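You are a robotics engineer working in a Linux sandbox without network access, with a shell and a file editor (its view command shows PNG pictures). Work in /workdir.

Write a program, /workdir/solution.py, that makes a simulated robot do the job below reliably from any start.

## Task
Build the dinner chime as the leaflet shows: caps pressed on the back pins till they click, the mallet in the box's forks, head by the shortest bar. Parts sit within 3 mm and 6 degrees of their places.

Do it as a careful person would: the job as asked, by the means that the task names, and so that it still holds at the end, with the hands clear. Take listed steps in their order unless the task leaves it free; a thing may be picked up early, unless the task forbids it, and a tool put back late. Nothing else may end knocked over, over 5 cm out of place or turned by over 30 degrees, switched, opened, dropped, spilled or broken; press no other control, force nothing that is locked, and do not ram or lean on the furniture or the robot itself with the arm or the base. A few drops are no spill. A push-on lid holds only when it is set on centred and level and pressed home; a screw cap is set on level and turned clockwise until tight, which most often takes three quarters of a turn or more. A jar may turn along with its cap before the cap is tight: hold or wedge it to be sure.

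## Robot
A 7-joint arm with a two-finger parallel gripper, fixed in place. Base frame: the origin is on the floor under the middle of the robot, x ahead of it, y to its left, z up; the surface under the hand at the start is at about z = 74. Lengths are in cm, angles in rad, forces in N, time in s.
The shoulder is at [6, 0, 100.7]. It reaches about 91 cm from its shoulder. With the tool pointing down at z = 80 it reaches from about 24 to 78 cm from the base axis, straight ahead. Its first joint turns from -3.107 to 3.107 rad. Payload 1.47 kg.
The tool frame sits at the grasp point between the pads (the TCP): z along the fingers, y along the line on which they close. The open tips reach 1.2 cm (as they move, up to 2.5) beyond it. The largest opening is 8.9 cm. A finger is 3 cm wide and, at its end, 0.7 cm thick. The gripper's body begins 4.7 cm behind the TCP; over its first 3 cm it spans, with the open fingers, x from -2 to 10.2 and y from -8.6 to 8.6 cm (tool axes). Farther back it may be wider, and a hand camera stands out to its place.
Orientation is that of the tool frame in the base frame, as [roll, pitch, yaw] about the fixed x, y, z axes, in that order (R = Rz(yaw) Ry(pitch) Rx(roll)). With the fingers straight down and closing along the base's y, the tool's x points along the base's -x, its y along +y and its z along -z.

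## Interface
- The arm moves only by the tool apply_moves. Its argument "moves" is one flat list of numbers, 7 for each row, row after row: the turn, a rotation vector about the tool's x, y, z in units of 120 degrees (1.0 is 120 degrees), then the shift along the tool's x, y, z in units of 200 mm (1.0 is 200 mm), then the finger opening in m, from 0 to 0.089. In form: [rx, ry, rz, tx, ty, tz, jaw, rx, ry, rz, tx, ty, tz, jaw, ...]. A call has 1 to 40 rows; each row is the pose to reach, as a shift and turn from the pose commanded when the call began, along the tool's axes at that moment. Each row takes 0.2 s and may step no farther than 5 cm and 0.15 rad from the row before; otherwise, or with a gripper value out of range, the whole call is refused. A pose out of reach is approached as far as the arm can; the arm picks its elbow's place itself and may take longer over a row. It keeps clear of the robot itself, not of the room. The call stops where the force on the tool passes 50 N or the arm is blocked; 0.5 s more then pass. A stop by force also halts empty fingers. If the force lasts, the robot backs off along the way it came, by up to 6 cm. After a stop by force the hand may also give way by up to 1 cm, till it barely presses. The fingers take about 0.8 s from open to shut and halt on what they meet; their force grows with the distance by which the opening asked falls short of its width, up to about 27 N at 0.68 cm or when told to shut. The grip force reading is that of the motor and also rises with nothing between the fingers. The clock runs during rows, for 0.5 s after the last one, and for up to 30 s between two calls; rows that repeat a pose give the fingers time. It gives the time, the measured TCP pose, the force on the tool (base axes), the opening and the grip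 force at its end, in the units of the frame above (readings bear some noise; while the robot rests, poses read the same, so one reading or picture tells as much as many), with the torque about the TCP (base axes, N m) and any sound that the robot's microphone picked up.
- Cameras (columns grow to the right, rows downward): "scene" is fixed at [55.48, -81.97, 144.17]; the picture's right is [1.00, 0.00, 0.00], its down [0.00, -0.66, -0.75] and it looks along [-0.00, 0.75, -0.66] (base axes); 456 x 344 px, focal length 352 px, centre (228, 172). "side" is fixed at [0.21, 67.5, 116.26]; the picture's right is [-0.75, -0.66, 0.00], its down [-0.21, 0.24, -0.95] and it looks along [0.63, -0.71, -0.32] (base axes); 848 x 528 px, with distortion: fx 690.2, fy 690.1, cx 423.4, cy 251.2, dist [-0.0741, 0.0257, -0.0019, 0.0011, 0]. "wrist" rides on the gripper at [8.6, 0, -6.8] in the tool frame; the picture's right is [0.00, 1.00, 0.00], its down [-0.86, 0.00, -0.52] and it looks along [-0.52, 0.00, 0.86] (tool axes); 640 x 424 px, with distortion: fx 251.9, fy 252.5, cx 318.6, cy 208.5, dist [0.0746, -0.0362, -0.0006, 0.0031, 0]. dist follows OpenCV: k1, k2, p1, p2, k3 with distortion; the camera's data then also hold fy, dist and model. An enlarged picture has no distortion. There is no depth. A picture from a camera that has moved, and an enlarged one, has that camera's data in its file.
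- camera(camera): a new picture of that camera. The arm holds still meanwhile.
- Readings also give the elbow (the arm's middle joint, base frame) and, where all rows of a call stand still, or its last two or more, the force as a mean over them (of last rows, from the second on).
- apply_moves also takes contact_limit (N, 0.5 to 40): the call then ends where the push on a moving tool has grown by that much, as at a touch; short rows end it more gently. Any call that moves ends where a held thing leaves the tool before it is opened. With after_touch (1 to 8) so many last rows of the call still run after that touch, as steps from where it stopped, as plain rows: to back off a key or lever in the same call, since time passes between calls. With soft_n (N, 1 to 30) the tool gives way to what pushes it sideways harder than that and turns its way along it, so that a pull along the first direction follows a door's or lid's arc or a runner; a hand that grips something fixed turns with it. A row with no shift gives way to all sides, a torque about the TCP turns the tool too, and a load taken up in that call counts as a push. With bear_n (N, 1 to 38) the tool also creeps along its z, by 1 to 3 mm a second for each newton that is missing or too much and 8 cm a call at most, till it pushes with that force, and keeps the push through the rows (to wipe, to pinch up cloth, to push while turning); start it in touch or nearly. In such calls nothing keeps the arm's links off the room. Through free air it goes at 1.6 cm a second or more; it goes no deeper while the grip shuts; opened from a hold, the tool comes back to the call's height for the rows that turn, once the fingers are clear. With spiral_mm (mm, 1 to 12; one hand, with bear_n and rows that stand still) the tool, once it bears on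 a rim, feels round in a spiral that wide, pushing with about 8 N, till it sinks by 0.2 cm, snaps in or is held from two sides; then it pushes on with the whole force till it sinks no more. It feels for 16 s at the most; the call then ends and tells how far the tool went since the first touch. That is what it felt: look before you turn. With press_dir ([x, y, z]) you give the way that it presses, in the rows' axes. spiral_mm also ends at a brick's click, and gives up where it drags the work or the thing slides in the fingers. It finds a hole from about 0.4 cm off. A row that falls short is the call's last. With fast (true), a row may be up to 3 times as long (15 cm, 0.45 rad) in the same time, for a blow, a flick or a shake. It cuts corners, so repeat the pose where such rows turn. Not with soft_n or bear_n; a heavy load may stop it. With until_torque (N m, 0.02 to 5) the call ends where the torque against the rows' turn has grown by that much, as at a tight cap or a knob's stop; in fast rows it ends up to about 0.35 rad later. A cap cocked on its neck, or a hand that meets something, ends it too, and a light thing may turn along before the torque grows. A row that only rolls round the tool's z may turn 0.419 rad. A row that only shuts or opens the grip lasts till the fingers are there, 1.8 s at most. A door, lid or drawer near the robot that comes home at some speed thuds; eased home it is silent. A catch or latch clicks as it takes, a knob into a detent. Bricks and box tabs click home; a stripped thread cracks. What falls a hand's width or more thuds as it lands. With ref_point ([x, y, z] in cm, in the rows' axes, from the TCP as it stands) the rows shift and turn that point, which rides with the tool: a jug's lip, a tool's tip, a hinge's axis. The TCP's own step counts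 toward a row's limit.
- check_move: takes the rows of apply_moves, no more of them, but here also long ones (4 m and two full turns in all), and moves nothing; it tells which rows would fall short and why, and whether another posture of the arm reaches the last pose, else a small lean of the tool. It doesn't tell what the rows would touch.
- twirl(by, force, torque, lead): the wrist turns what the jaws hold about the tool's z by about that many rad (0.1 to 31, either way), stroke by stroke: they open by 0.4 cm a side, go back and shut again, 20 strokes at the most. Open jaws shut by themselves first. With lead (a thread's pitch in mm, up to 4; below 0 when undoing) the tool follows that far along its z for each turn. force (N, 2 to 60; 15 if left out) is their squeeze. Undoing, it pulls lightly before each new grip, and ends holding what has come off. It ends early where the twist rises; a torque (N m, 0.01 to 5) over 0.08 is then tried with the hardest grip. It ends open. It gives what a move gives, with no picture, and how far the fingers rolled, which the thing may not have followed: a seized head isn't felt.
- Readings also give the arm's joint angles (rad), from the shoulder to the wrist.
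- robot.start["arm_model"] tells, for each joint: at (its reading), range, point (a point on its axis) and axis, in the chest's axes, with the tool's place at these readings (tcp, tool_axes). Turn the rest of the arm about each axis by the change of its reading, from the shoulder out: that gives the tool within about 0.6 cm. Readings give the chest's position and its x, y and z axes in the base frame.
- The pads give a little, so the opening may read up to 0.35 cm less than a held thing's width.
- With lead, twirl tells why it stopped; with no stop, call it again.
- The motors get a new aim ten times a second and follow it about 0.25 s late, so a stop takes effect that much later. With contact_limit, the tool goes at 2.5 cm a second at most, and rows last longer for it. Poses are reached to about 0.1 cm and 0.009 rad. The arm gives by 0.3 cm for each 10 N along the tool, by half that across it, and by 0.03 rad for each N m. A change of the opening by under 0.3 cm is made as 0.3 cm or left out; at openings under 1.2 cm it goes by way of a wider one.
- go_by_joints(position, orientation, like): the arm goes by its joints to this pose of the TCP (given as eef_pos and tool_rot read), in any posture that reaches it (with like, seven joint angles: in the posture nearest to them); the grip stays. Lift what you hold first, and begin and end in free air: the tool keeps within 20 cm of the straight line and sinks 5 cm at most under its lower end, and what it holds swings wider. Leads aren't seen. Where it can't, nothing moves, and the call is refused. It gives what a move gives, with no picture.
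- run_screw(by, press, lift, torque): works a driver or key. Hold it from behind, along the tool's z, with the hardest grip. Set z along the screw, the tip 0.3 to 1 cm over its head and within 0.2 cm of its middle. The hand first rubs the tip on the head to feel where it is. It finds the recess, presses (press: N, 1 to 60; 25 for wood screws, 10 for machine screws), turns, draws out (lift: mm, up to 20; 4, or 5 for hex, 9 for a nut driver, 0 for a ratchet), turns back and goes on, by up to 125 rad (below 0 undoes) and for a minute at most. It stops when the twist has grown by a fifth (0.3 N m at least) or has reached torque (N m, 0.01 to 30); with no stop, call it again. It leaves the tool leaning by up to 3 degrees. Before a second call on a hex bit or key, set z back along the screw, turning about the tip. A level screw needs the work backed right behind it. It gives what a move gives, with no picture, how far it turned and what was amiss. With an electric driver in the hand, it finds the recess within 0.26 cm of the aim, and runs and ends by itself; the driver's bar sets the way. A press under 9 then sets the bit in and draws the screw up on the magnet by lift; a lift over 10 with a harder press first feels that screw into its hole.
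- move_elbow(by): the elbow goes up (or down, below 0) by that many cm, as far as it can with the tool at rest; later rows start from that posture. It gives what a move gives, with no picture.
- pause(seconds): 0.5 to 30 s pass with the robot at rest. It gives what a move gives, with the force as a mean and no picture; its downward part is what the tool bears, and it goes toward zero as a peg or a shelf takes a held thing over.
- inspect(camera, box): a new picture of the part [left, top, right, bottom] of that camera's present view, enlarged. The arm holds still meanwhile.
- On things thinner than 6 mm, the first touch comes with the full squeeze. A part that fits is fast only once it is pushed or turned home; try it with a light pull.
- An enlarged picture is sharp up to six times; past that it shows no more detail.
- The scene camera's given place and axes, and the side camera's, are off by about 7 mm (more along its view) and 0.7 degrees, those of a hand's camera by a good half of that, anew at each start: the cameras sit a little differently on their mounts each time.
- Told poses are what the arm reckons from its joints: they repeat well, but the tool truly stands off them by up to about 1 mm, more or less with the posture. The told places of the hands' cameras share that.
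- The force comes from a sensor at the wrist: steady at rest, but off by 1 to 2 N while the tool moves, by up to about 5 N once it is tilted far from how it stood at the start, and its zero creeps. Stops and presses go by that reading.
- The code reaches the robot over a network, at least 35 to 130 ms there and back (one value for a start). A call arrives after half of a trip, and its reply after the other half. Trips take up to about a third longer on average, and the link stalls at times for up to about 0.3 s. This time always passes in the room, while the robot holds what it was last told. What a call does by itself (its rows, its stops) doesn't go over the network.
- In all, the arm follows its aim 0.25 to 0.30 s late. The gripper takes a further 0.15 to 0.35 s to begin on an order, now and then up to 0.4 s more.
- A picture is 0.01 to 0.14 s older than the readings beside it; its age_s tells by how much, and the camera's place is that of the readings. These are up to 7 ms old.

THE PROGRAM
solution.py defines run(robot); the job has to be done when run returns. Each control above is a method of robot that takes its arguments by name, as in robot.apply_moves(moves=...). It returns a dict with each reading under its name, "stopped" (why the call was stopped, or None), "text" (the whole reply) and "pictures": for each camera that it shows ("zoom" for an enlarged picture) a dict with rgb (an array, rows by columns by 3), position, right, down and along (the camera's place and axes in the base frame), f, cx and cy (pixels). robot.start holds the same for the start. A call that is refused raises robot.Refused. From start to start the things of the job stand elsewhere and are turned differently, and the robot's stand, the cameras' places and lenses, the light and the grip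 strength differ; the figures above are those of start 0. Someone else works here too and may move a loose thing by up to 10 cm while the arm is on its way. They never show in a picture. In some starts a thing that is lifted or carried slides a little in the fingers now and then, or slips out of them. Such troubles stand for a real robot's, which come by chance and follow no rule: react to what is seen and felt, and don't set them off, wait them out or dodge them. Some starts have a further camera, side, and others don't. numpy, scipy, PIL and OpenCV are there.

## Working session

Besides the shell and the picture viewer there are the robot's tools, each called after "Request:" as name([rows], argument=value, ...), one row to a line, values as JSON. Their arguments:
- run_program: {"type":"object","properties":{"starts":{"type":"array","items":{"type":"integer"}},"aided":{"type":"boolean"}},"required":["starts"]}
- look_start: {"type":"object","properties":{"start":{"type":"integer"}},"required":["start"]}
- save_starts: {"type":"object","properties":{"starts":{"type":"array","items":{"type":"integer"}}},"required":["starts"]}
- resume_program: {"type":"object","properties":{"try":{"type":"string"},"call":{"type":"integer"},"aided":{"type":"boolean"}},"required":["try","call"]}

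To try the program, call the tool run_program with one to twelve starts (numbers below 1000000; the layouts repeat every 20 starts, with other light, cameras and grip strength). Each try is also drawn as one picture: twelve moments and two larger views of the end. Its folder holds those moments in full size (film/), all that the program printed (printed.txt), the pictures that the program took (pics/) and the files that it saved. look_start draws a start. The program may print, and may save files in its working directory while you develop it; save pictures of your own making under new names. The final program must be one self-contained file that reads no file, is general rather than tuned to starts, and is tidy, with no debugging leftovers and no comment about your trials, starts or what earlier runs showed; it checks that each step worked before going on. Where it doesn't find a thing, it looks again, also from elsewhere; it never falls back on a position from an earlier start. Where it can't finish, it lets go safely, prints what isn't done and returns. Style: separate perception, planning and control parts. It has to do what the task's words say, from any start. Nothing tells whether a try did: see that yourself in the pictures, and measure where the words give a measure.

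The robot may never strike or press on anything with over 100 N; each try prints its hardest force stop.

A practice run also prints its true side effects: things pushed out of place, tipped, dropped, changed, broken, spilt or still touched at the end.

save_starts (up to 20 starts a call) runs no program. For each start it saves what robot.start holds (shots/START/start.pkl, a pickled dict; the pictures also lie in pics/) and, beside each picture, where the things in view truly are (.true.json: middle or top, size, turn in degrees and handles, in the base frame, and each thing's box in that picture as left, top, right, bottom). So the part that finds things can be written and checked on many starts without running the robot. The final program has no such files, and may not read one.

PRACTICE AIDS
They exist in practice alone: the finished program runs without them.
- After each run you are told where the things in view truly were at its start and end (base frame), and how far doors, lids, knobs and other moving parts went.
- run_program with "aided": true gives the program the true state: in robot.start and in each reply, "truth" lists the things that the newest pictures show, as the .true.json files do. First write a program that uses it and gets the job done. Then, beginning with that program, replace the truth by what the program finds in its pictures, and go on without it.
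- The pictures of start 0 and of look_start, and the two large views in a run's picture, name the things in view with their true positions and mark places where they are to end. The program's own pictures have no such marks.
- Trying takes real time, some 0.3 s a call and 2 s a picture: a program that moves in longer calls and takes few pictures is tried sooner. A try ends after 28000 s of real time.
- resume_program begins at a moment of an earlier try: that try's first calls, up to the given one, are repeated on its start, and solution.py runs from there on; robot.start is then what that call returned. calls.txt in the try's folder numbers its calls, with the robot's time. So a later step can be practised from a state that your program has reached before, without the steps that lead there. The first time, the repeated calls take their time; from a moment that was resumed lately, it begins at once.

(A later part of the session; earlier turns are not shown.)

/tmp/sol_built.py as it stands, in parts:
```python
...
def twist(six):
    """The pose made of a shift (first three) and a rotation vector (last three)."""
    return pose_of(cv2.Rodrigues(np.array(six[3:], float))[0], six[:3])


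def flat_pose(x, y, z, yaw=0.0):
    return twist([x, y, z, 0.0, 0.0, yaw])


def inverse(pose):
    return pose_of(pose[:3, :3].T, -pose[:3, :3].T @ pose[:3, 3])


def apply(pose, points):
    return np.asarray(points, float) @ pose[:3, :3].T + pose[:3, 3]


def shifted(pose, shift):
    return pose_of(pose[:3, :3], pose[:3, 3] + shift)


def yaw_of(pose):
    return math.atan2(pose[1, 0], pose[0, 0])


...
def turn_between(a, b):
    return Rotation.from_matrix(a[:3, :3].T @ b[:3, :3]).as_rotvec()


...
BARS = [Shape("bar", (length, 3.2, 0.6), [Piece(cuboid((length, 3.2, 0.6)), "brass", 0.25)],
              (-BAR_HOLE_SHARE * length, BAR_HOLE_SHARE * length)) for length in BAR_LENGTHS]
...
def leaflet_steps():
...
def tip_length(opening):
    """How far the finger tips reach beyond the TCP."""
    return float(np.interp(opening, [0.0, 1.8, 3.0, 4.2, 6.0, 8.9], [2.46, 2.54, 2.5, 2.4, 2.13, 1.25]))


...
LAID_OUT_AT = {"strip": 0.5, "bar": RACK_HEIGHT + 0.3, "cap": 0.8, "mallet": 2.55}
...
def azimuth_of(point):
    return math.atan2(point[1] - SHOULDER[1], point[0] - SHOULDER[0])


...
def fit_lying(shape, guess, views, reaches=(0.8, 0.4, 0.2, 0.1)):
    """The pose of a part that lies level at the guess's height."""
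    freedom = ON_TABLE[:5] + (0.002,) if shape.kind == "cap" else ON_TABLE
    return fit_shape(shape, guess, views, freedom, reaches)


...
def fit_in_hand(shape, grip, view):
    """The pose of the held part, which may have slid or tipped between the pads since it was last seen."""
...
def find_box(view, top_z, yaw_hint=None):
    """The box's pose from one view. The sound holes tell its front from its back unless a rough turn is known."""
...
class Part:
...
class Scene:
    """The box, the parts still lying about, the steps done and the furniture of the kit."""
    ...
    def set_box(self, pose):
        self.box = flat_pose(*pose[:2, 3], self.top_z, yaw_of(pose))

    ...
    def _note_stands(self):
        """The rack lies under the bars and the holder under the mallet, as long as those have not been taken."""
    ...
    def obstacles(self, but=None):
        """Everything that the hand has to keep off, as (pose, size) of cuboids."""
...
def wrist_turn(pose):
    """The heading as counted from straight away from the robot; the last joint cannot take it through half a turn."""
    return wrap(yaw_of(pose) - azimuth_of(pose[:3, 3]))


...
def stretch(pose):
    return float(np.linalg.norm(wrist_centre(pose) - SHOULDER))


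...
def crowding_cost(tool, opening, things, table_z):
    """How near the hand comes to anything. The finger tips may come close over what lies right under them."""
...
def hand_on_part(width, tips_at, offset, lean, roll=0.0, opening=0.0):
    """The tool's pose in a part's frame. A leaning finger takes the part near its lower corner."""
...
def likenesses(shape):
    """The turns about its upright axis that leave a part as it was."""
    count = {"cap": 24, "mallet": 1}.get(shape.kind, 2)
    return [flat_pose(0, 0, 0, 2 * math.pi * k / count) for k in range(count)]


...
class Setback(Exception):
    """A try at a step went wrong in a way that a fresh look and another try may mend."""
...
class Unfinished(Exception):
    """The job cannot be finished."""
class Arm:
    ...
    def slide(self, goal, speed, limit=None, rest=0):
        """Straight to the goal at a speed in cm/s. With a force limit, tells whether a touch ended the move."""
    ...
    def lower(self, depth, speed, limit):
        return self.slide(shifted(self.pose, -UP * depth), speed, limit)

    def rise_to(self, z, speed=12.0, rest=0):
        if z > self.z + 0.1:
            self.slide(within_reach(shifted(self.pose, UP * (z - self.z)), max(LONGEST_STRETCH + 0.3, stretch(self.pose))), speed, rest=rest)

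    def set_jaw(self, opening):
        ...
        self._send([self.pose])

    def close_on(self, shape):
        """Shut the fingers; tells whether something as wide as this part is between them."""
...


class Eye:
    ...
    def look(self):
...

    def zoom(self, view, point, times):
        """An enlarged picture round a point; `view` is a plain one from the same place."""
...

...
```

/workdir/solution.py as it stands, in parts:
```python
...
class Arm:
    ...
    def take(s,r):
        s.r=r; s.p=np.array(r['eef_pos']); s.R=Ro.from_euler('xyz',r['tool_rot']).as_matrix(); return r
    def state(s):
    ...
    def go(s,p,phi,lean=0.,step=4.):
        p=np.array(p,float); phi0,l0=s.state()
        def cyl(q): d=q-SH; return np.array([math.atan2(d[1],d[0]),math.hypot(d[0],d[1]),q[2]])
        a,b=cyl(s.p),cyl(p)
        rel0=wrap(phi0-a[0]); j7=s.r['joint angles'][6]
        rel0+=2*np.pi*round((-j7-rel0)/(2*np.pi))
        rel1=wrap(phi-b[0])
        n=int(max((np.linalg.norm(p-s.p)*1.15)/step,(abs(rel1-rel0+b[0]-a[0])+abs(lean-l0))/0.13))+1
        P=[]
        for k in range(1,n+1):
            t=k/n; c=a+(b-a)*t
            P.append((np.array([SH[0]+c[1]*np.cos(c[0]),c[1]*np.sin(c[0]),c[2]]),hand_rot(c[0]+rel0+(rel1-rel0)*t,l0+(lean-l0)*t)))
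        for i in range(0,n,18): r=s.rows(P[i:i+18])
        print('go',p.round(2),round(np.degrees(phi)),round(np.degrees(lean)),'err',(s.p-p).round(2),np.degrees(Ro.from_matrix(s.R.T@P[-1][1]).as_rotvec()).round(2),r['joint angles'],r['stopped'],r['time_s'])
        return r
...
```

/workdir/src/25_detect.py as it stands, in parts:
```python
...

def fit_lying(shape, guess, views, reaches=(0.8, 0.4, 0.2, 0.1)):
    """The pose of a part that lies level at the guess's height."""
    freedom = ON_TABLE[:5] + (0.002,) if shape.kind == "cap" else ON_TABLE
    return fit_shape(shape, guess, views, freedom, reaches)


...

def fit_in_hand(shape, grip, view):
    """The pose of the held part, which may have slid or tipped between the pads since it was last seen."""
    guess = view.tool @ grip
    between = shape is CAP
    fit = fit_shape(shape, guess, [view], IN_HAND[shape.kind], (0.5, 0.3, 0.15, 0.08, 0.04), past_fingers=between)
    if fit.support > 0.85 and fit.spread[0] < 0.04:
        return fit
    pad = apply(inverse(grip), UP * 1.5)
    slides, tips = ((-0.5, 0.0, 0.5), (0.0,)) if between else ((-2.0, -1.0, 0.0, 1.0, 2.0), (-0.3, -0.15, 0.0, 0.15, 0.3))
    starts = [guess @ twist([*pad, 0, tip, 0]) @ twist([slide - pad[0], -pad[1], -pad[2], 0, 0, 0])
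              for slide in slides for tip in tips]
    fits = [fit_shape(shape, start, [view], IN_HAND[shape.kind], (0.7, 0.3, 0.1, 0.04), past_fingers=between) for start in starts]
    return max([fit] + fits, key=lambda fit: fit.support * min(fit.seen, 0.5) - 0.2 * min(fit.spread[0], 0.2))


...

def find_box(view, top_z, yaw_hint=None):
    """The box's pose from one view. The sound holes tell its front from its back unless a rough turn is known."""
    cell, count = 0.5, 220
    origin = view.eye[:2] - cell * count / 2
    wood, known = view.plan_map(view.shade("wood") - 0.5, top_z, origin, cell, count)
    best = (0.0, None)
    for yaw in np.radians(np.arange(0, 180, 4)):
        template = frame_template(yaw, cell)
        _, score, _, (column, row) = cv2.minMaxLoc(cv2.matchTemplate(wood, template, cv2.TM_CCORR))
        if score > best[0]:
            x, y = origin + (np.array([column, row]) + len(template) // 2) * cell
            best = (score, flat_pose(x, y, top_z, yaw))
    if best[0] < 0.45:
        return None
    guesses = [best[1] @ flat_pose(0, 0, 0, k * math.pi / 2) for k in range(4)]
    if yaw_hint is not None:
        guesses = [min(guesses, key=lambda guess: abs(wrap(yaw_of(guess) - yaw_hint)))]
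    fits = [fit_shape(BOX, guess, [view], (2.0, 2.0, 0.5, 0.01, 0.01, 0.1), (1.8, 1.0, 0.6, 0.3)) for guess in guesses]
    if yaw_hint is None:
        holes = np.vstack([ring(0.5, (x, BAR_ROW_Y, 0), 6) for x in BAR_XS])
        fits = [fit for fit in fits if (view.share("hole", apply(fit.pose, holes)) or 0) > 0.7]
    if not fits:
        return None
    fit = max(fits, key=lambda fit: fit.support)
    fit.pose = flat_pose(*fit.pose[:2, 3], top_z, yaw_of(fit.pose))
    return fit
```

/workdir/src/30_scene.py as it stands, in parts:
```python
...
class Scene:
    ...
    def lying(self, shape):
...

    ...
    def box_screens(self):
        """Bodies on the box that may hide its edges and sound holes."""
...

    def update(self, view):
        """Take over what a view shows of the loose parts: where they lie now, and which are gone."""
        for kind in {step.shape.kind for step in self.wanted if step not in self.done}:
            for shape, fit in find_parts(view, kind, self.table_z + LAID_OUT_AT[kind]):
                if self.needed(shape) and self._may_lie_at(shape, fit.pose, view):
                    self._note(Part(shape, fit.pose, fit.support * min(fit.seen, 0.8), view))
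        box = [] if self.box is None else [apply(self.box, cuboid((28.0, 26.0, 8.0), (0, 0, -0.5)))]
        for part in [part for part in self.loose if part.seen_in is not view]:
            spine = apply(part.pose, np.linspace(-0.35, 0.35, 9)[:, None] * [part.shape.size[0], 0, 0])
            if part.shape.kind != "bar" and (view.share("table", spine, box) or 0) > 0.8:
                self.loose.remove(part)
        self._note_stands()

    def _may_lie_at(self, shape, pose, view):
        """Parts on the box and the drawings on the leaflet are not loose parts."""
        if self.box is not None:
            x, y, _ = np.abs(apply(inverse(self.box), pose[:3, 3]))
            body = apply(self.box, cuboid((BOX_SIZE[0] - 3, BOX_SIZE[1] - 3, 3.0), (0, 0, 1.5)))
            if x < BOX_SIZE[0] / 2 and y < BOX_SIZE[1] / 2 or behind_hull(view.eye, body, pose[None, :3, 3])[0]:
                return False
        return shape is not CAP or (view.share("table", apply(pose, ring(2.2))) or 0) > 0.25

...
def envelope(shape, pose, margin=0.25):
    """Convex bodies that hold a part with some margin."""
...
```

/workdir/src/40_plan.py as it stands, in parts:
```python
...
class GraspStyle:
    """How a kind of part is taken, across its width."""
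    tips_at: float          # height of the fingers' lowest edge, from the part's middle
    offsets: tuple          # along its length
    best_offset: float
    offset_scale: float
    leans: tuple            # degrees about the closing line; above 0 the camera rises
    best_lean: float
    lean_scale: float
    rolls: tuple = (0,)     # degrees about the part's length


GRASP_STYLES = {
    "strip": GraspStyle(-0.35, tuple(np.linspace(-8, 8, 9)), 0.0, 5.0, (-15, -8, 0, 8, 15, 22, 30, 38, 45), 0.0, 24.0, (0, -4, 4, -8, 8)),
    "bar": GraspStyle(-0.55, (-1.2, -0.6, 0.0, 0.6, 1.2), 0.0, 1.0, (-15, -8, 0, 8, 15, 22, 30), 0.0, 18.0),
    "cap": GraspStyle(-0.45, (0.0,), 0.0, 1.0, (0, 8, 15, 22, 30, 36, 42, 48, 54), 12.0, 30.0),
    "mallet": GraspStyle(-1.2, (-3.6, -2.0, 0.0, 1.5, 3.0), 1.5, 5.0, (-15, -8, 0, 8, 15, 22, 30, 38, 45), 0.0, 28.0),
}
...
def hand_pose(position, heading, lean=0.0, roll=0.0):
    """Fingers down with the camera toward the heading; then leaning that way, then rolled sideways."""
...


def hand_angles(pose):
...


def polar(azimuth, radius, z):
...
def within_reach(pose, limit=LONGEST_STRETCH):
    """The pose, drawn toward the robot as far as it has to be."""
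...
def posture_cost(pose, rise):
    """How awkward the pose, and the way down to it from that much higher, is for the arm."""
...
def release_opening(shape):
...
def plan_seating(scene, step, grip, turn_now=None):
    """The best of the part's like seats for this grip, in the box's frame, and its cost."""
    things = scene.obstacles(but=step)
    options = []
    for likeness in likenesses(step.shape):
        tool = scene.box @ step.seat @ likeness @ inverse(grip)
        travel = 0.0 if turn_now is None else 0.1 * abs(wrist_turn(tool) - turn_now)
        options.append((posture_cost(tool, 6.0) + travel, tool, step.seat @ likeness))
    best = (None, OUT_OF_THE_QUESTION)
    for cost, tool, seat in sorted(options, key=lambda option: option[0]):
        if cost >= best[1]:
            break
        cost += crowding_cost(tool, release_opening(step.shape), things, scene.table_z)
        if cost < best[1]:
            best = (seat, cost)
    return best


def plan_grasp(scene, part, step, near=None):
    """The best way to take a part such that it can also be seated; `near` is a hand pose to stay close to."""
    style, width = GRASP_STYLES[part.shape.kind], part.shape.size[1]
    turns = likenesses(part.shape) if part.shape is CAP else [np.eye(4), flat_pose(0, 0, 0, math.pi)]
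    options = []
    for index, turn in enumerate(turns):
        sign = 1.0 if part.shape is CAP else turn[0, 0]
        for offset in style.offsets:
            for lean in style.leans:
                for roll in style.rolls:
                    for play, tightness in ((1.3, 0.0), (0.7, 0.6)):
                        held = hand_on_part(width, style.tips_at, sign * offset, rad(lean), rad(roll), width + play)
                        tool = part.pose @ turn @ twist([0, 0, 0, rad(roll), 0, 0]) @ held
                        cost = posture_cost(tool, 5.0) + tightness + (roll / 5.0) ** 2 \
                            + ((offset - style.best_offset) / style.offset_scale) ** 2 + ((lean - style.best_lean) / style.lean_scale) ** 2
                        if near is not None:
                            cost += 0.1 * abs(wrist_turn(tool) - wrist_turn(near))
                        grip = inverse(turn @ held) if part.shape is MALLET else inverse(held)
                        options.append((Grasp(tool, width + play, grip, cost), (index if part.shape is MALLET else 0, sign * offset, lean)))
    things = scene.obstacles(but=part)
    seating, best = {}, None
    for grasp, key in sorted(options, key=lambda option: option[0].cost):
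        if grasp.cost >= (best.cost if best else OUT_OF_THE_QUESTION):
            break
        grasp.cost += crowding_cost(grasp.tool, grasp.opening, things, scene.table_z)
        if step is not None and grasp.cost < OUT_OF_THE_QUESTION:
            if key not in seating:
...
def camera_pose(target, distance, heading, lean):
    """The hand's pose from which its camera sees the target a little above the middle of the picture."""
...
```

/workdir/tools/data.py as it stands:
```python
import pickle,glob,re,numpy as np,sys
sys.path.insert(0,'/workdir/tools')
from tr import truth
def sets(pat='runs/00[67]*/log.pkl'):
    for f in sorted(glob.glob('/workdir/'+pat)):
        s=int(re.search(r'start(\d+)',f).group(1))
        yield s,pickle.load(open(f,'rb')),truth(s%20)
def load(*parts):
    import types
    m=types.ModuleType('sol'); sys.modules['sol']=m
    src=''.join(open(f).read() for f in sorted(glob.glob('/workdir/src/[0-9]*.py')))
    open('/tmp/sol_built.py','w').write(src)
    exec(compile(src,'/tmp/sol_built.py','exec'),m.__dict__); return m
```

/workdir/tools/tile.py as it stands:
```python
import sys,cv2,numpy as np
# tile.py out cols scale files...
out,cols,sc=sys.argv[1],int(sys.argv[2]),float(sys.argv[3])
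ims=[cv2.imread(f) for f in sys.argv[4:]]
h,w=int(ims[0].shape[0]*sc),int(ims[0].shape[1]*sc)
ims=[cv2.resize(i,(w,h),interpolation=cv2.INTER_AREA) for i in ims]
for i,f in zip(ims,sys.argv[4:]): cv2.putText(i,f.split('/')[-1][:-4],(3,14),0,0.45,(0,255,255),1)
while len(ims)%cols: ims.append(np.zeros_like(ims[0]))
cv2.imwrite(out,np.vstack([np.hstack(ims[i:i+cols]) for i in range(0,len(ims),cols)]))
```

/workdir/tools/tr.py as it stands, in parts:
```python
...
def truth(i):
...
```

View /workdir/viz/a.png

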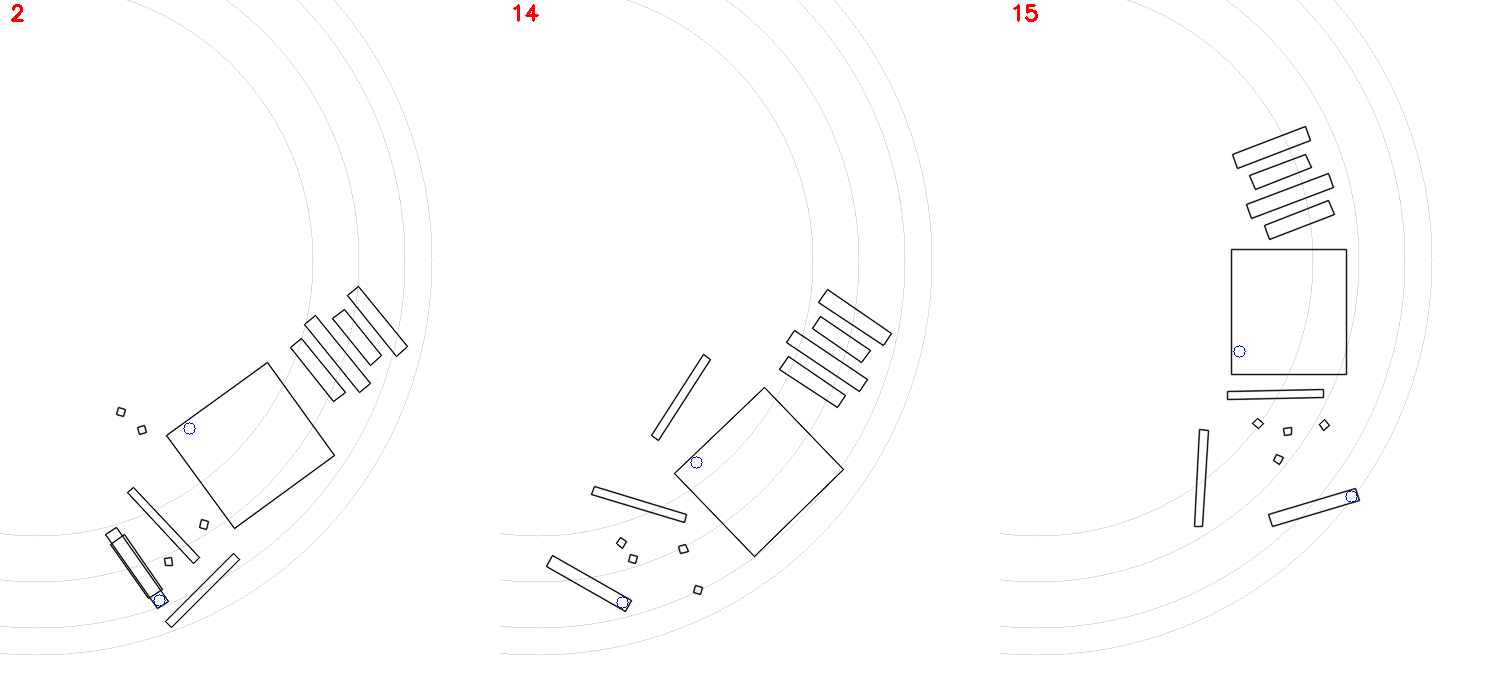

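```bash
cd /workdir; cat > /tmp/pl2.py <<'E'
import sys; sys.path.insert(0,'/workdir/tools')
from data import *
S=load()
names={'cushion strip':S.STRIP,'pin cap':S.CAP,'mallet':S.MALLET,'longest chime bar':S.BARS[0],'long chime bar':S.BARS[1],'short chime bar':S.BARS[2],'shortest chime bar':S.BARS[3]}
s=14
T=truth(s); sc=S.Scene(S.leaflet_steps())
t=[t for t in T if t['name']=='sound box'][0]; sc.set_box(S.flat_pose(*t['centre'][:2],78.3,np.radians(t['yaw'])))
for t in T:
    sh=names.get(t['name'])
    if sh: sc.loose.append(S.Part(sh,S.flat_pose(*t['centre'][:2],74+S.LAID_OUT_AT[sh.kind],np.radians(t['yaw']+(90 if sh.kind=='bar' else 0)))))
sc._note_stands()
for st in sc.wanted[:2]:
  for off in (-6,0,6):
    for lean in (-15,0,15,30):
        grip=S.inverse(S.hand_on_part(1.8,-.35,off,np.radians(lean)))
        o=[]
        for l in S.likenesses(st.shape):
            tool=sc.box@st.seat@l@S.inverse(grip)
            o.append('s%.1f t%.0f c%.1f'%(S.stretch(tool),np.degrees(S.wrist_turn(tool)),S.crowding_cost(tool,2.8,sc.obstacles(but=st),74)))
        print(st.name,off,lean,o)
E
python /tmp/pl2.py
```

```text
back cushion strip -6 -15 ['s65.0 t-102 c0.0', 's65.2 t87 c0.0']
back cushion strip -6 0 ['s66.2 t-102 c0.0', 's64.6 t87 c0.0']
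back cushion strip -6 15 ['s67.8 t-102 c0.0', 's64.5 t87 c0.0']
back cushion strip -6 30 ['s69.9 t-103 c0.0', 's64.9 t87 c0.0']
back cushion strip 0 -15 ['s64.5 t-98 c0.0', 's66.3 t82 c0.0']
back cushion strip 0 0 ['s65.1 t-98 c0.0', 's65.1 t82 c0.0']
back cushion strip 0 15 ['s66.3 t-98 c0.0', 's64.5 t82 c0.0']
back cushion strip 0 30 ['s67.9 t-98 c0.0', 's64.4 t82 c0.0']
back cushion strip 6 -15 ['s64.5 t-93 c0.0', 's67.8 t78 c0.0']
back cushion strip 6 0 ['s64.6 t-93 c0.0', 's66.2 t78 c0.0']
back cushion strip 6 15 ['s65.2 t-93 c0.0', 's65.0 t78 c0.0']
back cushion strip 6 30 ['s66.3 t-93 c0.0', 's64.4 t78 c0.0']
front cushion strip -6 -15 ['s56.3 t-92 c0.0', 's56.3 t99 c0.0']
front cushion strip -6 0 ['s56.3 t-92 c0.0', 's56.9 t99 c0.0']
front cushion strip -6 15 ['s56.8 t-92 c0.0', 's58.2 t98 c0.0']
front cushion strip -6 30 ['s57.9 t-93 c0.0', 's60.0 t99 c0.0']
front cushion strip 0 -15 ['s57.0 t-87 c0.0', 's56.3 t93 c0.0']
front cushion strip 0 0 ['s56.3 t-87 c0.0', 's56.3 t93 c0.0']
front cushion strip 0 15 ['s56.3 t-87 c0.0', 's57.0 t93 c0.0']
front cushion strip 0 30 ['s56.7 t-87 c0.0', 's58.2 t93 c0.0']
front cushion strip 6 -15 ['s58.2 t-82 c0.0', 's56.8 t88 c0.0']
front cushion strip 6 0 ['s56.9 t-81 c0.0', 's56.3 t88 c0.0']
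front cushion strip 6 15 ['s56.3 t-81 c0.0', 's56.3 t88 c0.0']
front cushion strip 6 30 ['s56.1 t-82 c0.0', 's56.9 t88 c0.0']
```

```bash
cd /workdir; ls runs/003_start0/pics/*.png runs/004_start0/pics/*.png; python tools/tile.py viz/a.png 4 0.6 runs/004_start0/pics/*zoom.png runs/003_start0/pics/*zoom.png
```

```text
runs/003_start0/pics/000_scene.png
runs/003_start0/pics/000_side.png
runs/003_start0/pics/000_wrist.png
runs/003_start0/pics/002_wrist.png
runs/003_start0/pics/003_zoom.png
runs/003_start0/pics/004_zoom.png
runs/003_start0/pics/005_zoom.png
runs/003_start0/pics/006_zoom.png
runs/003_start0/pics/008_wrist.png
runs/003_start0/pics/009_zoom.png
runs/003_start0/pics/012_wrist.png
runs/003_start0/pics/013_zoom.png
runs/003_start0/pics/014_zoom.png
runs/004_start0/pics/000_scene.png
runs/004_start0/pics/000_side.png
runs/004_start0/pics/000_wrist.png
runs/004_start0/pics/004_wrist.png
runs/004_start0/pics/006_wrist.png
runs/004_start0/pics/007_zoom.png
runs/004_start0/pics/008_zoom.png
runs/004_start0/pics/009_zoom.png
runs/004_start0/pics/010_zoom.png
runs/004_start0/pics/012_wrist.png
runs/004_start0/pics/013_zoom.png
runs/004_start0/pics/014_zoom.png
runs/004_start0/pics/015_zoom.png
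runs/004_start0/pics/016_zoom.png
runs/004_start0/pics/019_wrist.png
runs/004_start0/pics/020_zoom.png
runs/004_start0/pics/021_zoom.png
runs/004_start0/pics/022_zoom.png
runs/004_start0/pics/023_zoom.png
runs/004_start0/pics/027_wrist.png
runs/004_start0/pics/028_zoom.png
runs/004_start0/pics/029_zoom.png
runs/004_start0/pics/030_zoom.png
runs/004_start0/pics/031_zoom.png
runs/004_start0/pics/036_wrist.png
runs/004_start0/pics/037_zoom.png
runs/004_start0/pics/038_zoom.png
runs/004_start0/pics/039_zoom.png
runs/004_start0/pics/040_zoom.png
runs/004_start0/pics/044_wrist.png
runs/004_start0/pics/045_zoom.png
runs/004_start0/pics/046_zoom.png
runs/004_start0/pics/047_zoom.png
runs/004_start0/pics/048_zoom.png
runs/004_start0/pics/052_wrist.png
runs/004_start0/pics/053_zoom.png
runs/004_start0/pics/054_zoom.png
runs/004_start0/pics/055_zoom.png
runs/004_start0/pics/056_zoom.png
```

View /workdir/viz/a.png

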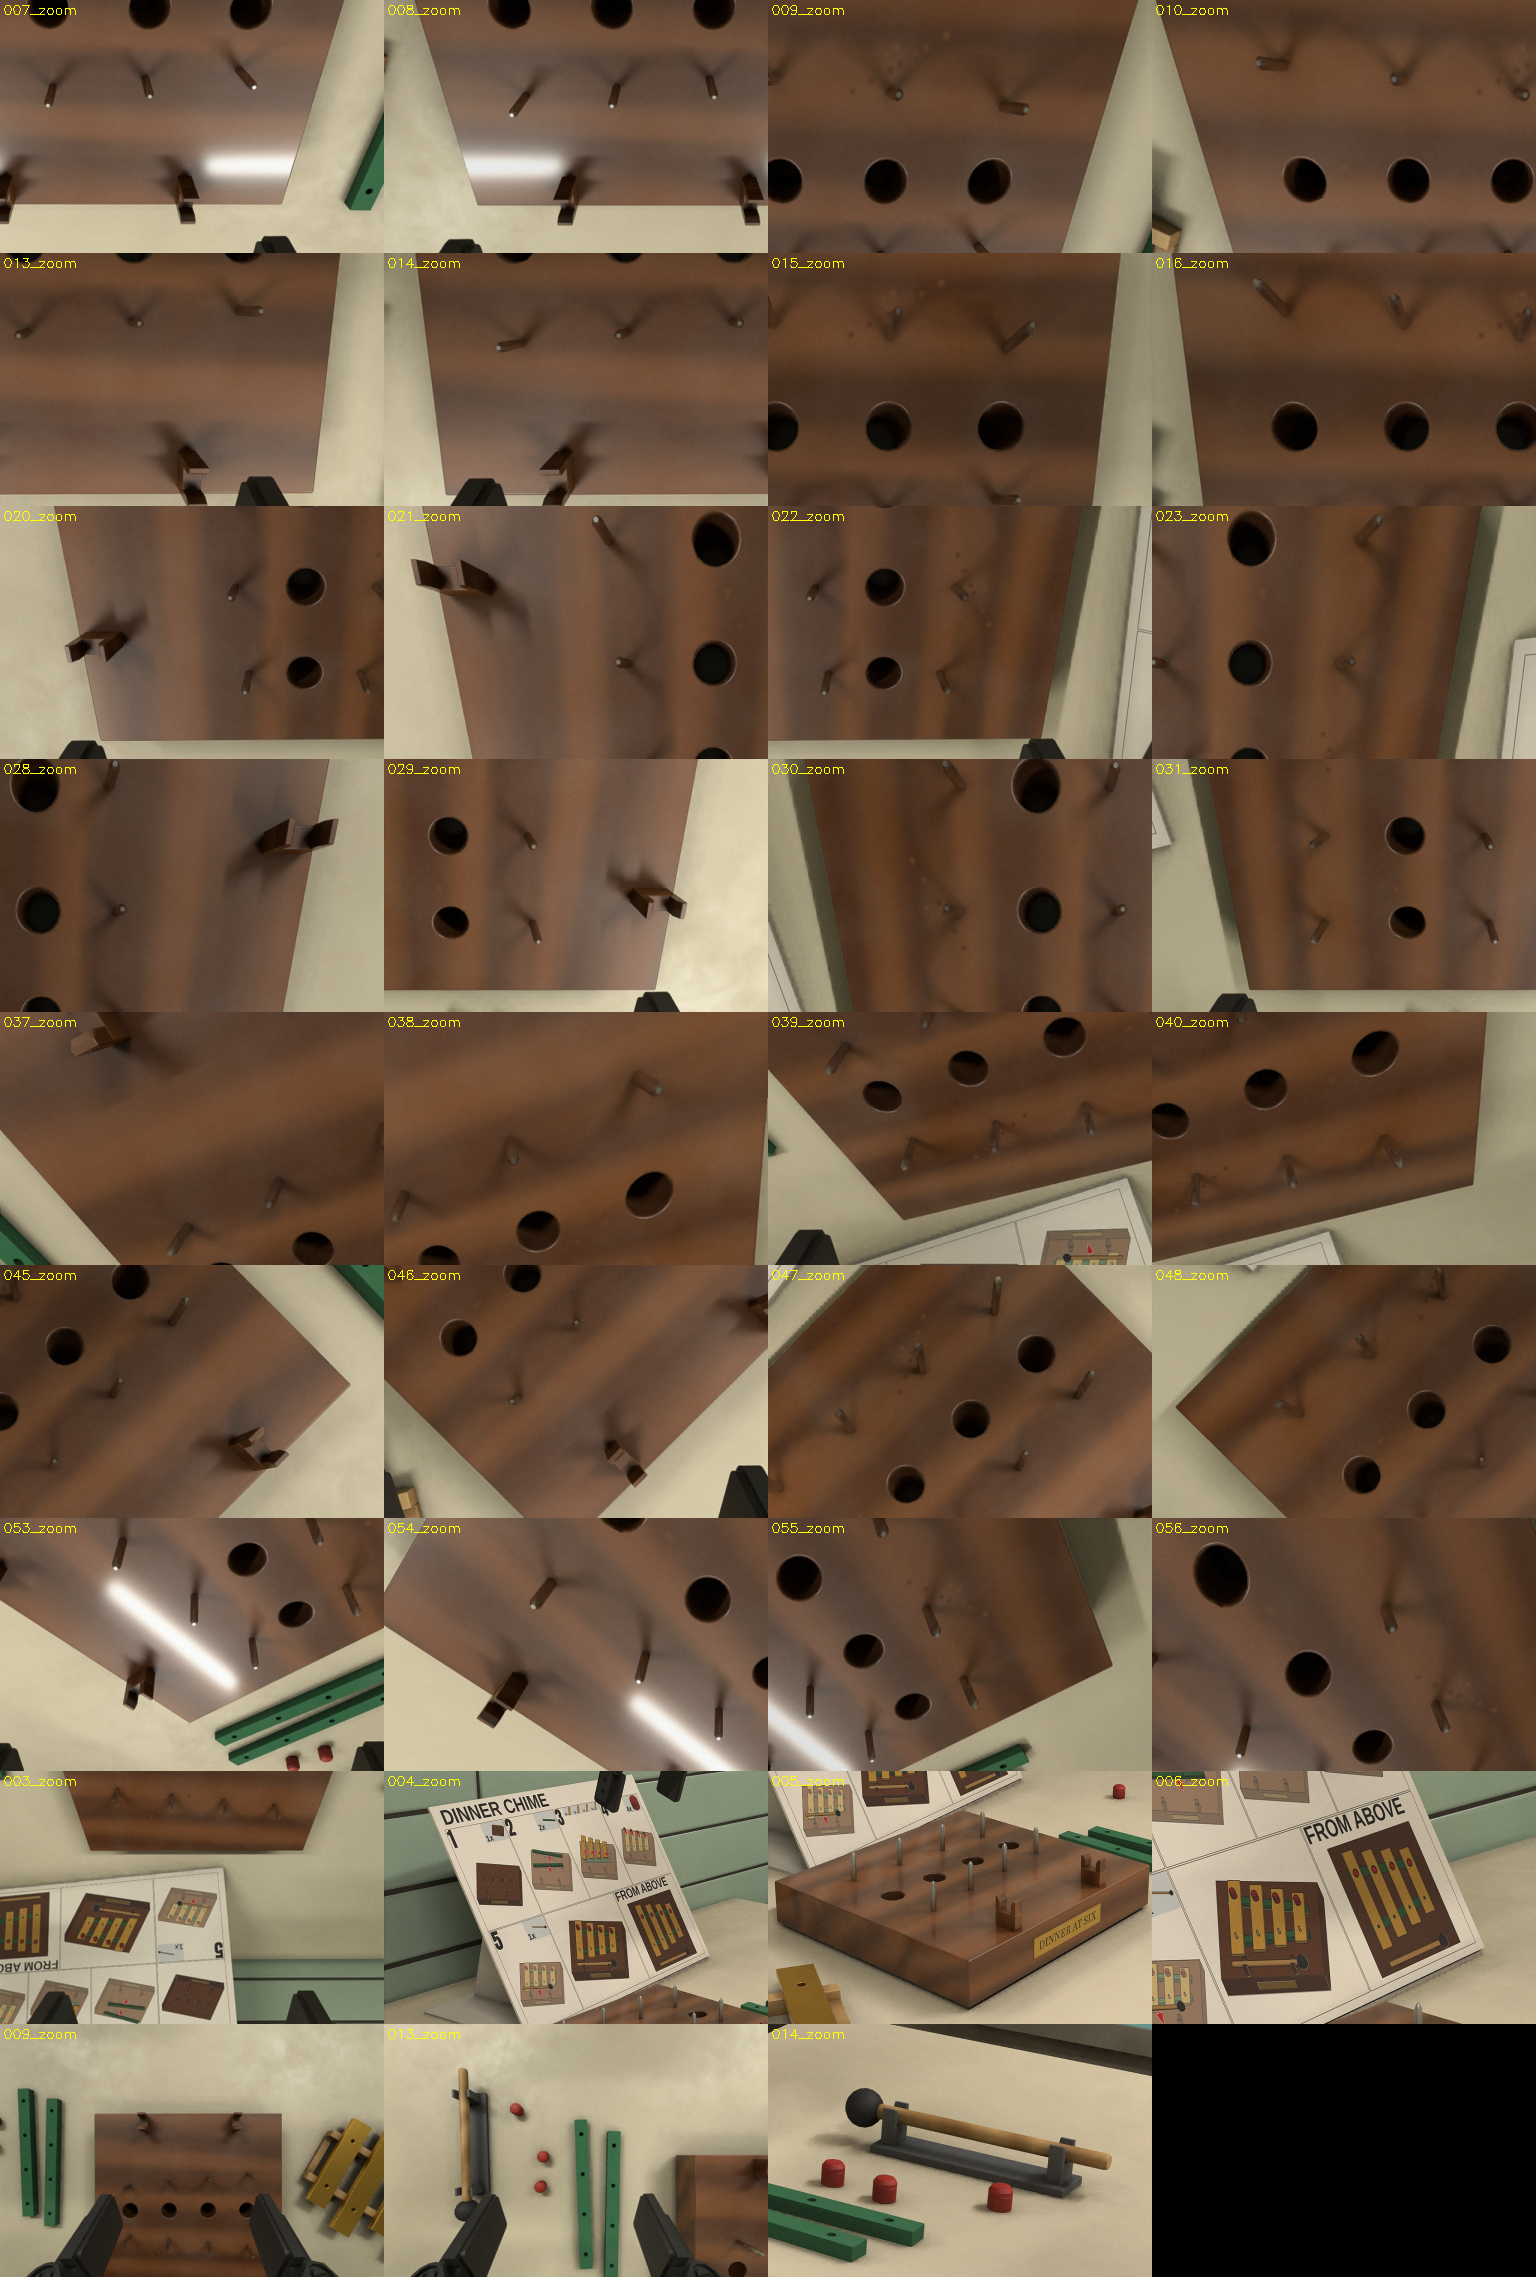

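```bash
cd /workdir; df -h . | tail -1; python - <<'E'
import re
p='src/40_plan.py'; s=open(p).read()
s=s.replace('''    rolls: tuple = (0,)     # degrees about the part's length
''','''    rolls: tuple = (0,)     # degrees about the part's length, where it lies and where it is seated
    roll_scale: float = 5.0
''')
s=s.replace('''GraspStyle(-0.35, tuple(np.linspace(-8, 8, 9)), 0.0, 5.0, (-15, -8, 0, 8, 15, 22, 30, 38, 45), 0.0, 24.0, (0, -4, 4, -8, 8)),''',
'''GraspStyle(-0.35, tuple(np.linspace(-8, 8, 9)), 2.0, 5.0, LEANS, 0.0, 24.0, (0, -2, 2, -4, 4, -7, 7), 3.5),''')
s=s.replace('''GraspStyle(-0.55, (-1.2, -0.6, 0.0, 0.6, 1.2), 0.0, 1.0, (-15, -8, 0, 8, 15, 22, 30), 0.0, 18.0),''',
'''GraspStyle(-0.9, (-1.2, -0.6, 0.0, 0.6, 1.2), 0.2, 1.0, LEANS, 0.0, 18.0),''')
s=s.replace('''GraspStyle(-1.2, (-3.6, -2.0, 0.0, 1.5, 3.0), 1.5, 5.0, (-15, -8, 0, 8, 15, 22, 30, 38, 45), 0.0, 28.0),''',
'''GraspStyle(-1.2, (-3.6, -2.0, 0.0, 1.5, 3.0), 1.5, 5.0, LEANS, 0.0, 28.0, (0, -10, 10, -20, 20, -30, 30), 20.0),''')
s=s.replace('''GRASP_STYLES = {''','''LEANS = (-15, -8, 0, 8, 15, 22, 30, 38, 45)
GRASP_STYLES = {''')
s=s.replace('''    things = scene.obstacles(but=step)
    options = []
    for likeness in likenesses(step.shape):
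        tool = scene.box @ step.seat @ likeness @ inverse(grip)
        travel = 0.0 if turn_now is None else 0.1 * abs(wrist_turn(tool) - turn_now)
        options.append((posture_cost(tool, 6.0) + travel, tool, step.seat @ likeness))
''','''    things, style = scene.obstacles(but=step), GRASP_STYLES[step.shape.kind]
    options = []
    for likeness in likenesses(step.shape):
        for roll in style.rolls:
            lift = abs(math.sin(rad(roll))) * (2.0 if step.shape is STRIP else 0.0)
            seat = step.seat @ likeness @ twist([0, 0, lift, rad(roll), 0, 0])
            tool = scene.box @ seat @ inverse(grip)
            travel = 0.0 if turn_now is None else 0.1 * abs(wrist_turn(tool) - turn_now)
            options.append((posture_cost(tool, 6.0) + travel + (roll / style.roll_scale) ** 2, tool, seat))
''')
s=s.replace('''(roll / 5.0) ** 2 \\''','''(roll / style.roll_scale) ** 2 \\''')
s=s.replace('''held = hand_on_part(width, style.tips_at, sign * offset, rad(lean), rad(roll), width + play)''',
'''along = sign * offset if part.shape is MALLET else offset
                        held = hand_on_part(width, style.tips_at, along, rad(lean), rad(roll), width + play)''')
s=s.replace('''(index if part.shape is MALLET else 0, sign * offset, lean)''','''(index if part.shape is MALLET else 0, along, lean)''')
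open(p,'w').write(s)
E
python /tmp/pl.py
```

```text
/dev/vda        252G  1.7G   80G   3% /
0 1s 
1 1s 
2 1s strip:NONE | bar c1.6 l22 r0 t-41 x-0.6 w4.5 s61.0
3 1s 
4 3s strip c2.0 l-8 r-0 t-56 x-1.5 w3.1 s32.2 | cap c2.0 l48 r0 t-0 x-1.1 w2.9 s62.1 | mallet c1.8 l30 r0 t-8 x1.2 w2.3 s61.1
5 1s 
6 2s 
7 1s 
8 1s 
9 1s 
10 1s 
11 1s 
12 1s strip c5.9 l38 r-3 t42 x2.0 w3.1 s63.7
13 1s cap c2.3 l48 r0 t5 x-1.1 w2.9 s62.8
14 4s strip c2.4 l-8 r-0 t-77 x-1.5 w3.1 s36.9
15 1s mallet c2.1 l21 r-21 t66 x-0.8 w2.3 s61.9
16 1s 
17 1s 
18 1s 
19 1s 
```

```bash
cd /workdir; cat > src/60_job.py <<'E'


# ---------------------------------------------------------------------------------------------------------------------
# The job
# ---------------------------------------------------------------------------------------------------------------------

TRANSIT_HEIGHT = 13.0
TOUCH_FORCE = 4.0


class Job:
    def __init__(self, robot):
        self.arm = Arm(robot)
        self.eye = Eye(robot, self.arm)
        self.scene = Scene(leaflet_steps())
        self.grip = None

    @property
    def transit_z(self):
        return self.scene.table_z + TRANSIT_HEIGHT

    def cross_to(self, goal, opening=None):
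        """Up clear of everything, then across to a pose that is at least as high."""
        self.arm.rise_to(self.transit_z)
        self.arm.travel(goal, opening)

    def over(self, tool):
        return within_reach(shifted(tool, UP * max(self.transit_z - tool[2, 3], 0.0)))

    # Getting to know the table

    def survey(self):
        views = []
        for pose in survey_poses(self.scene.table_z, azimuth_of(self.arm.pose[:3, 3])):
            self.cross_to(pose, 8.9)
            views.append(self.eye.look())
        fits = [(find_box(view, self.scene.top_z), view) for view in views]
        fit, view = max((item for item in fits if item[0]), key=lambda item: item[0].support * item[0].seen)
        self.scene.set_box(fit.pose)
        views += self.calibrate(view)
        for view in views:
            self.scene.update(view)

    def calibrate(self, first):
        """Feel the height of the box's top, and fit the camera's mount to views of the box from several sides."""
        scene, views = self.scene, []
        middle = scene.box[:3, 3]
        for turn, lean in ((-80, 10), (0, 22), (80, 0)):
            self.cross_to(camera_pose(middle, 26.0, azimuth_of(middle) + rad(turn), rad(lean)))
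            views.append(self.eye.look())
        self.fit_mount([first] + views)
        spot = min((apply(scene.box, (x, y, 0)) for x, y in ((0, -8.0), (0, 10.0), (-11.5, 1.5), (11.5, 1.5))), key=radius_of)
        self.cross_to(hand_pose(spot + UP * 8.0, yaw_of(self.arm.pose)), 0.0)
        if self.arm.lower(8.0, 2.0, 3.0):
            scene.table_z = self.arm.z - tip_length(0.0) - BOX_HEIGHT
            scene.set_box(scene.box)
            self.fit_mount([first] + views)
        return views

    def fit_mount(self, views):
        fit = fit_shape(BOX, self.scene.box, views, (2.0, 2.0, 0.05, 0.002, 0.002, 0.2), (1.5, 1.0, 0.8, 0.5, 0.3, 0.15, 0.1),
                        self.scene.box_screens(), self.eye.mount)
        self.scene.set_box(fit.pose)

    # Taking a part

    def choose(self, step):
        options = [(plan_grasp(self.scene, part, step, self.arm.pose), part) for part in self.scene.lying(step.shape)]
        options = [option for option in options if option[0]]
        if not options:
            raise Unfinished(f"no part within reach for the {step.name}")
        return min(options, key=lambda option: option[0].cost)

    def fetch(self, step):
        arm, scene = self.arm, self.scene
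        for _ in range(4):
            grasp, part = self.choose(step)
            self.cross_to(self.over(grasp.tool), grasp.opening + 2.0)
            before = part.pose
            if not scene.follow(part, self.eye.look()):
                continue
            tool = part.pose @ inverse(before) @ grasp.tool
            arm.jaw = grasp.opening
            if arm.slide(shifted(tool, UP * 2.8), 2.5, TOUCH_FORCE + 2, rest=2):
                raise Setback("the hand met something over the part")
            if not scene.follow(part, self.eye.look()):
                continue
            tool = part.pose @ inverse(before) @ grasp.tool
            arm.slide(shifted(tool, UP * 1.8), 2.5)
            if arm.slide(tool, 1.5, TOUCH_FORCE) and arm.z > tool[2, 3] + 0.2:
                raise Setback("a finger came down on something")
            if not arm.close_on(step.shape):
                arm.set_jaw(grasp.opening)
                raise Setback("the fingers did not close on the part")
            scene.loose.remove(part)
            self.grip = grasp.grip
            arm.slide(shifted(arm.pose, UP * 2.5), 4.0)
            return
        raise Setback("the part was not where it was seen")

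    # Seating it

    def sight(self, step):
        """Look where the box stands and how the part lies in the hand."""
        view = self.eye.look()
        close = self.eye.zoom(view, apply(view.tool, self.grip[:3, 3]), 4.0) if step.shape is CAP else view
        fit = fit_in_hand(step.shape, self.grip, close)
        self.grip = inverse(view.tool) @ fit.pose
        self.scene.follow_box(view, envelope(step.shape, fit.pose))

    def seat(self, step):
        arm, scene = self.arm, self.scene
        seat, _ = plan_seating(scene, step, self.grip, arm.turn)
        if seat is None:
            raise Unfinished("no way to seat it")

        def tool_at(height):
            return shifted(scene.box @ seat @ inverse(self.grip), UP * height)

        self.cross_to(self.over(tool_at(0.0)))
        self.sight(step)
        for _ in range(4):
            arm.slide(tool_at(step.entry + 0.5), 3.0, rest=2)
            self.sight(step)
            arm.slide(tool_at(step.entry + 0.3), 1.0, rest=1)
            arm.slide(tool_at(-0.2), 1.0, TOUCH_FORCE)
            if arm.z - tool_at(0.0)[2, 3] < step.entry - 0.6:
                break
        else:
            raise Setback("it did not go on")
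        if step.shape is CAP:
            arm.slide(tool_at(-1.2), 0.6, 25.0)
        arm.set_jaw(release_opening(step.shape))
        arm.rise_to(self.transit_z, 5.0, rest=2)
        scene.done.append(step)
        self.eye.look()

    def build(self, step):
        for _ in range(3):
            try:
                self.fetch(step)
                self.seat(step)
                return
            except Setback as setback:
                print(f"{step.name}: {setback}")
                if self.arm.holding is not None:
                    break
        raise Unfinished(f"the {step.name} could not be seated")

    def run(self):
        self.survey()
        for step in self.scene.wanted:
            self.build(step)
        self.cross_to(camera_pose(self.scene.box[:3, 3], 28.0, azimuth_of(self.scene.box[:3, 3]), rad(22)), 8.9)
        self.eye.look()


def run(robot):
    job = Job(robot)
    try:
        job.run()
    except (Unfinished, Setback) as reason:
        print("Not done:", reason)
E
cat >> src/40_plan.py <<'E'


def survey_poses(table_z, azimuth_now):
    """Hand poses whose pictures together cover the table, beginning on the side that the hand is on."""
    azimuths = np.radians([-60, -20, 20] if azimuth_now < rad(-20) else [20, -20, -60])
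    return [hand_pose(polar(azimuth, 52.0, table_z + 38.0), azimuth, rad(31)) for azimuth in azimuths]
E
python - <<'E'
p='/workdir/src/30_scene.py'; s=open(p).read()
s=s.replace('''    def _may_lie_at(self''','''    def follow(self, part, view):
        """Sharpen a part's pose from a near view. If it is not where it was, take stock of the view instead."""
        fit = fit_lying(part.shape, part.pose, [view])
        if fit.support > 0.8 and fit.seen > 0.3:
            part.pose, part.seen_in = fit.pose, view
            return True
        self.update(view)
        return False

    def follow_box(self, view, screens=()):
        """Sharpen the box's pose from a near view; tells whether it is still about where it was."""
        fit = fit_shape(BOX, self.box, [view], (0.3, 0.3, 0.01, 0.001, 0.001, 0.02), (0.6, 0.3, 0.15, 0.08), self.box_screens() + list(screens))
        if fit.support > 0.7:
            self.set_box(fit.pose)
        return fit.support > 0.7

    def _may_lie_at(self''')
open(p,'w').write(s)
E
cat > tools/dev.py <<'E'


# ===== development logger (not part of the final file) =====
import pickle as _pickle, traceback as _tb, json as _json
np.set_printoptions(precision=2, suppress=True, linewidth=200)
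_LOG = []; _VIEWS = []; _STATE = {'n': 0, 't': 0.0, 'job': None, 'truth': None}
def _log(*a): _LOG.append('[%d %.0fs] ' % (_STATE['n'], _STATE['t']) + ' '.join(str(x) for x in a))
def _p(T): return '(%.2f %.2f %.2f|%.1f %.1f %.1f)' % (*T[:3, 3], *np.degrees(Rotation.from_matrix(T[:3, :3]).as_euler('xyz')))
def _d(a, b):
    t = inverse(a) @ b
    return '<%.2f %.2f %.2f|%.1f %.1f %.1f>' % (*t[:3, 3], *np.degrees(turn_between(np.eye(4), t)))
class _Robot:
    def __init__(s, r): s._r = r; s.start = r.start; s.Refused = r.Refused
    def __getattr__(s, name):
        f = getattr(s._r, name)
        def g(**k):
            r = f(**k); _STATE['n'] += 1; _STATE['t'] = r.get('time_s', _STATE['t']); _STATE['truth'] = r.get('truth') or _STATE['truth']
            if name not in ('camera', 'inspect'):
                extra = [l for l in r['text'].split('\n') if l.split(':')[0] not in ('time_s', 'eef_pos', 'tool_rot', 'wrist_force', 'mean force', 'ft_torque', 'opening', 'grasp_force', 'joint angles', 'elbow', 'chest position', 'chest axes')]
                _log('  ', name[:5], len(k.get('moves', [])) // 7, {a: b for a, b in k.items() if a != 'moves'} or '', r.get('eef_pos'), 'F', r.get('wrist_force'), 'o', r.get('opening'), 'g', r.get('grasp_force'), ' / '.join(e[:110] for e in extra))
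            return r
        return g
def _wrap(owner, name, show):
    glob = owner is None
    f = globals()[name] if glob else getattr(owner, name)
    def g(*a, **k):
        r = f(*a, **k); show(r, *a, **k); return r
    if glob: globals()[name] = g
    else: setattr(owner, name, g)
def _pre(owner, name, show):
    f = getattr(owner, name)
    def g(*a, **k):
        show(*a, **k); return f(*a, **k)
    setattr(owner, name, g)
def _view(r, eye, picture):
    j = _STATE['job']; r.n = _STATE['n']; sc = j.scene
    _VIEWS.append(dict({k: v for k, v in picture.items() if k != 'rgb'}, n=r.n, tool=r.tool, opening=eye.arm.opening, mount=eye.mount.error.copy(), box=sc.box, table_z=sc.table_z,
                       grip=j.grip, holding=getattr(eye.arm.holding, 'size', None), done=[sc.wanted.index(s) for s in sc.done], truth=_STATE['truth'],
                       loose=[(p.shape.size, p.pose) for p in sc.loose]))
_wrap(Eye, '_view', _view)
_fs = fit_shape
def fit_shape(shape, guess, views, *a, **k):
    r = _fs(shape, guess, views, *a, **k)
    import sys
    who = sys._getframe(1).f_code.co_name
    if who == 'fit_lying': who = sys._getframe(2).f_code.co_name
    if who not in ('<listcomp>', 'find_box', 'find_parts', 'fit_in_hand'):
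        _log(who, shape.kind, _p(r.pose), _d(guess, r.pose), 'sup %.2f seen %.2f err %.2f' % (r.support, r.seen, r.error), 'sd', (r.spread * [10, 10, 10, 57, 57, 57]))
    return r
_wrap(None, 'fit_in_hand', lambda r, shape, grip, view, *a: _log('in_hand', shape.kind, _p(inverse(view.tool) @ r.pose), _d(view.tool @ grip, r.pose), 'sup %.2f seen %.2f err %.2f' % (r.support, r.seen, r.error), 'sd', (r.spread * [10, 10, 10, 57, 57, 57])))
_wrap(Scene, 'update', lambda r, sc, view, *a, **k: _log('update', view.n, ' '.join('%s%.0f(%.1f %.1f q%.2f)' % (p.shape.kind[0], p.shape.size[0], *p.pose[:2, 3], p.quality) for p in sc.loose if p.seen_in is view), 'n', len(sc.loose)))
_wrap(None, 'plan_grasp', lambda r, sc, part, *a, **k: _log('plan', part.shape.kind, _p(part.pose), r and ('c%.1f' % r.cost, np.degrees(hand_angles(r.tool)), 't%.0f s%.1f' % (np.degrees(wrist_turn(r.tool)), stretch(r.tool)), _p(r.grip))))
_pre(Job, 'build', lambda j, step: _log('=====', step.name, 'table_z %.2f' % j.scene.table_z))
_pre(Job, 'seat', lambda j, step, *a: _log('-- seat'))
_print = print
def print(*a): _log('PRINT', *a); _print('[%d]' % _STATE['n'], *a)
_init = Job.__init__
def _newinit(self, robot): _init(self, robot); _STATE['job'] = self
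Job.__init__ = _newinit
_run = run
def run(robot):
    try: _run(_Robot(robot))
    except Exception: _log(_tb.format_exc()); _print(_tb.format_exc()[-600:])
    finally:
        open('log.txt', 'w').write('\n'.join(_LOG) + '\n'); _pickle.dump(_VIEWS, open('views.pkl', 'wb'))
        _print('t %.0f calls %d done %d' % (_STATE['t'], _STATE['n'], len(_STATE['job'].scene.done)))
E
cat > build.sh <<'E'
#!/bin/bash
cd /workdir; cat src/[0-9]*.py > solution.py
[ "$1" = final ] || cat tools/dev.py >> solution.py
python -c "import solution" && wc -l solution.py
E
chmod +x build.sh; ./build.sh
```

```text
1328 solution.py
```

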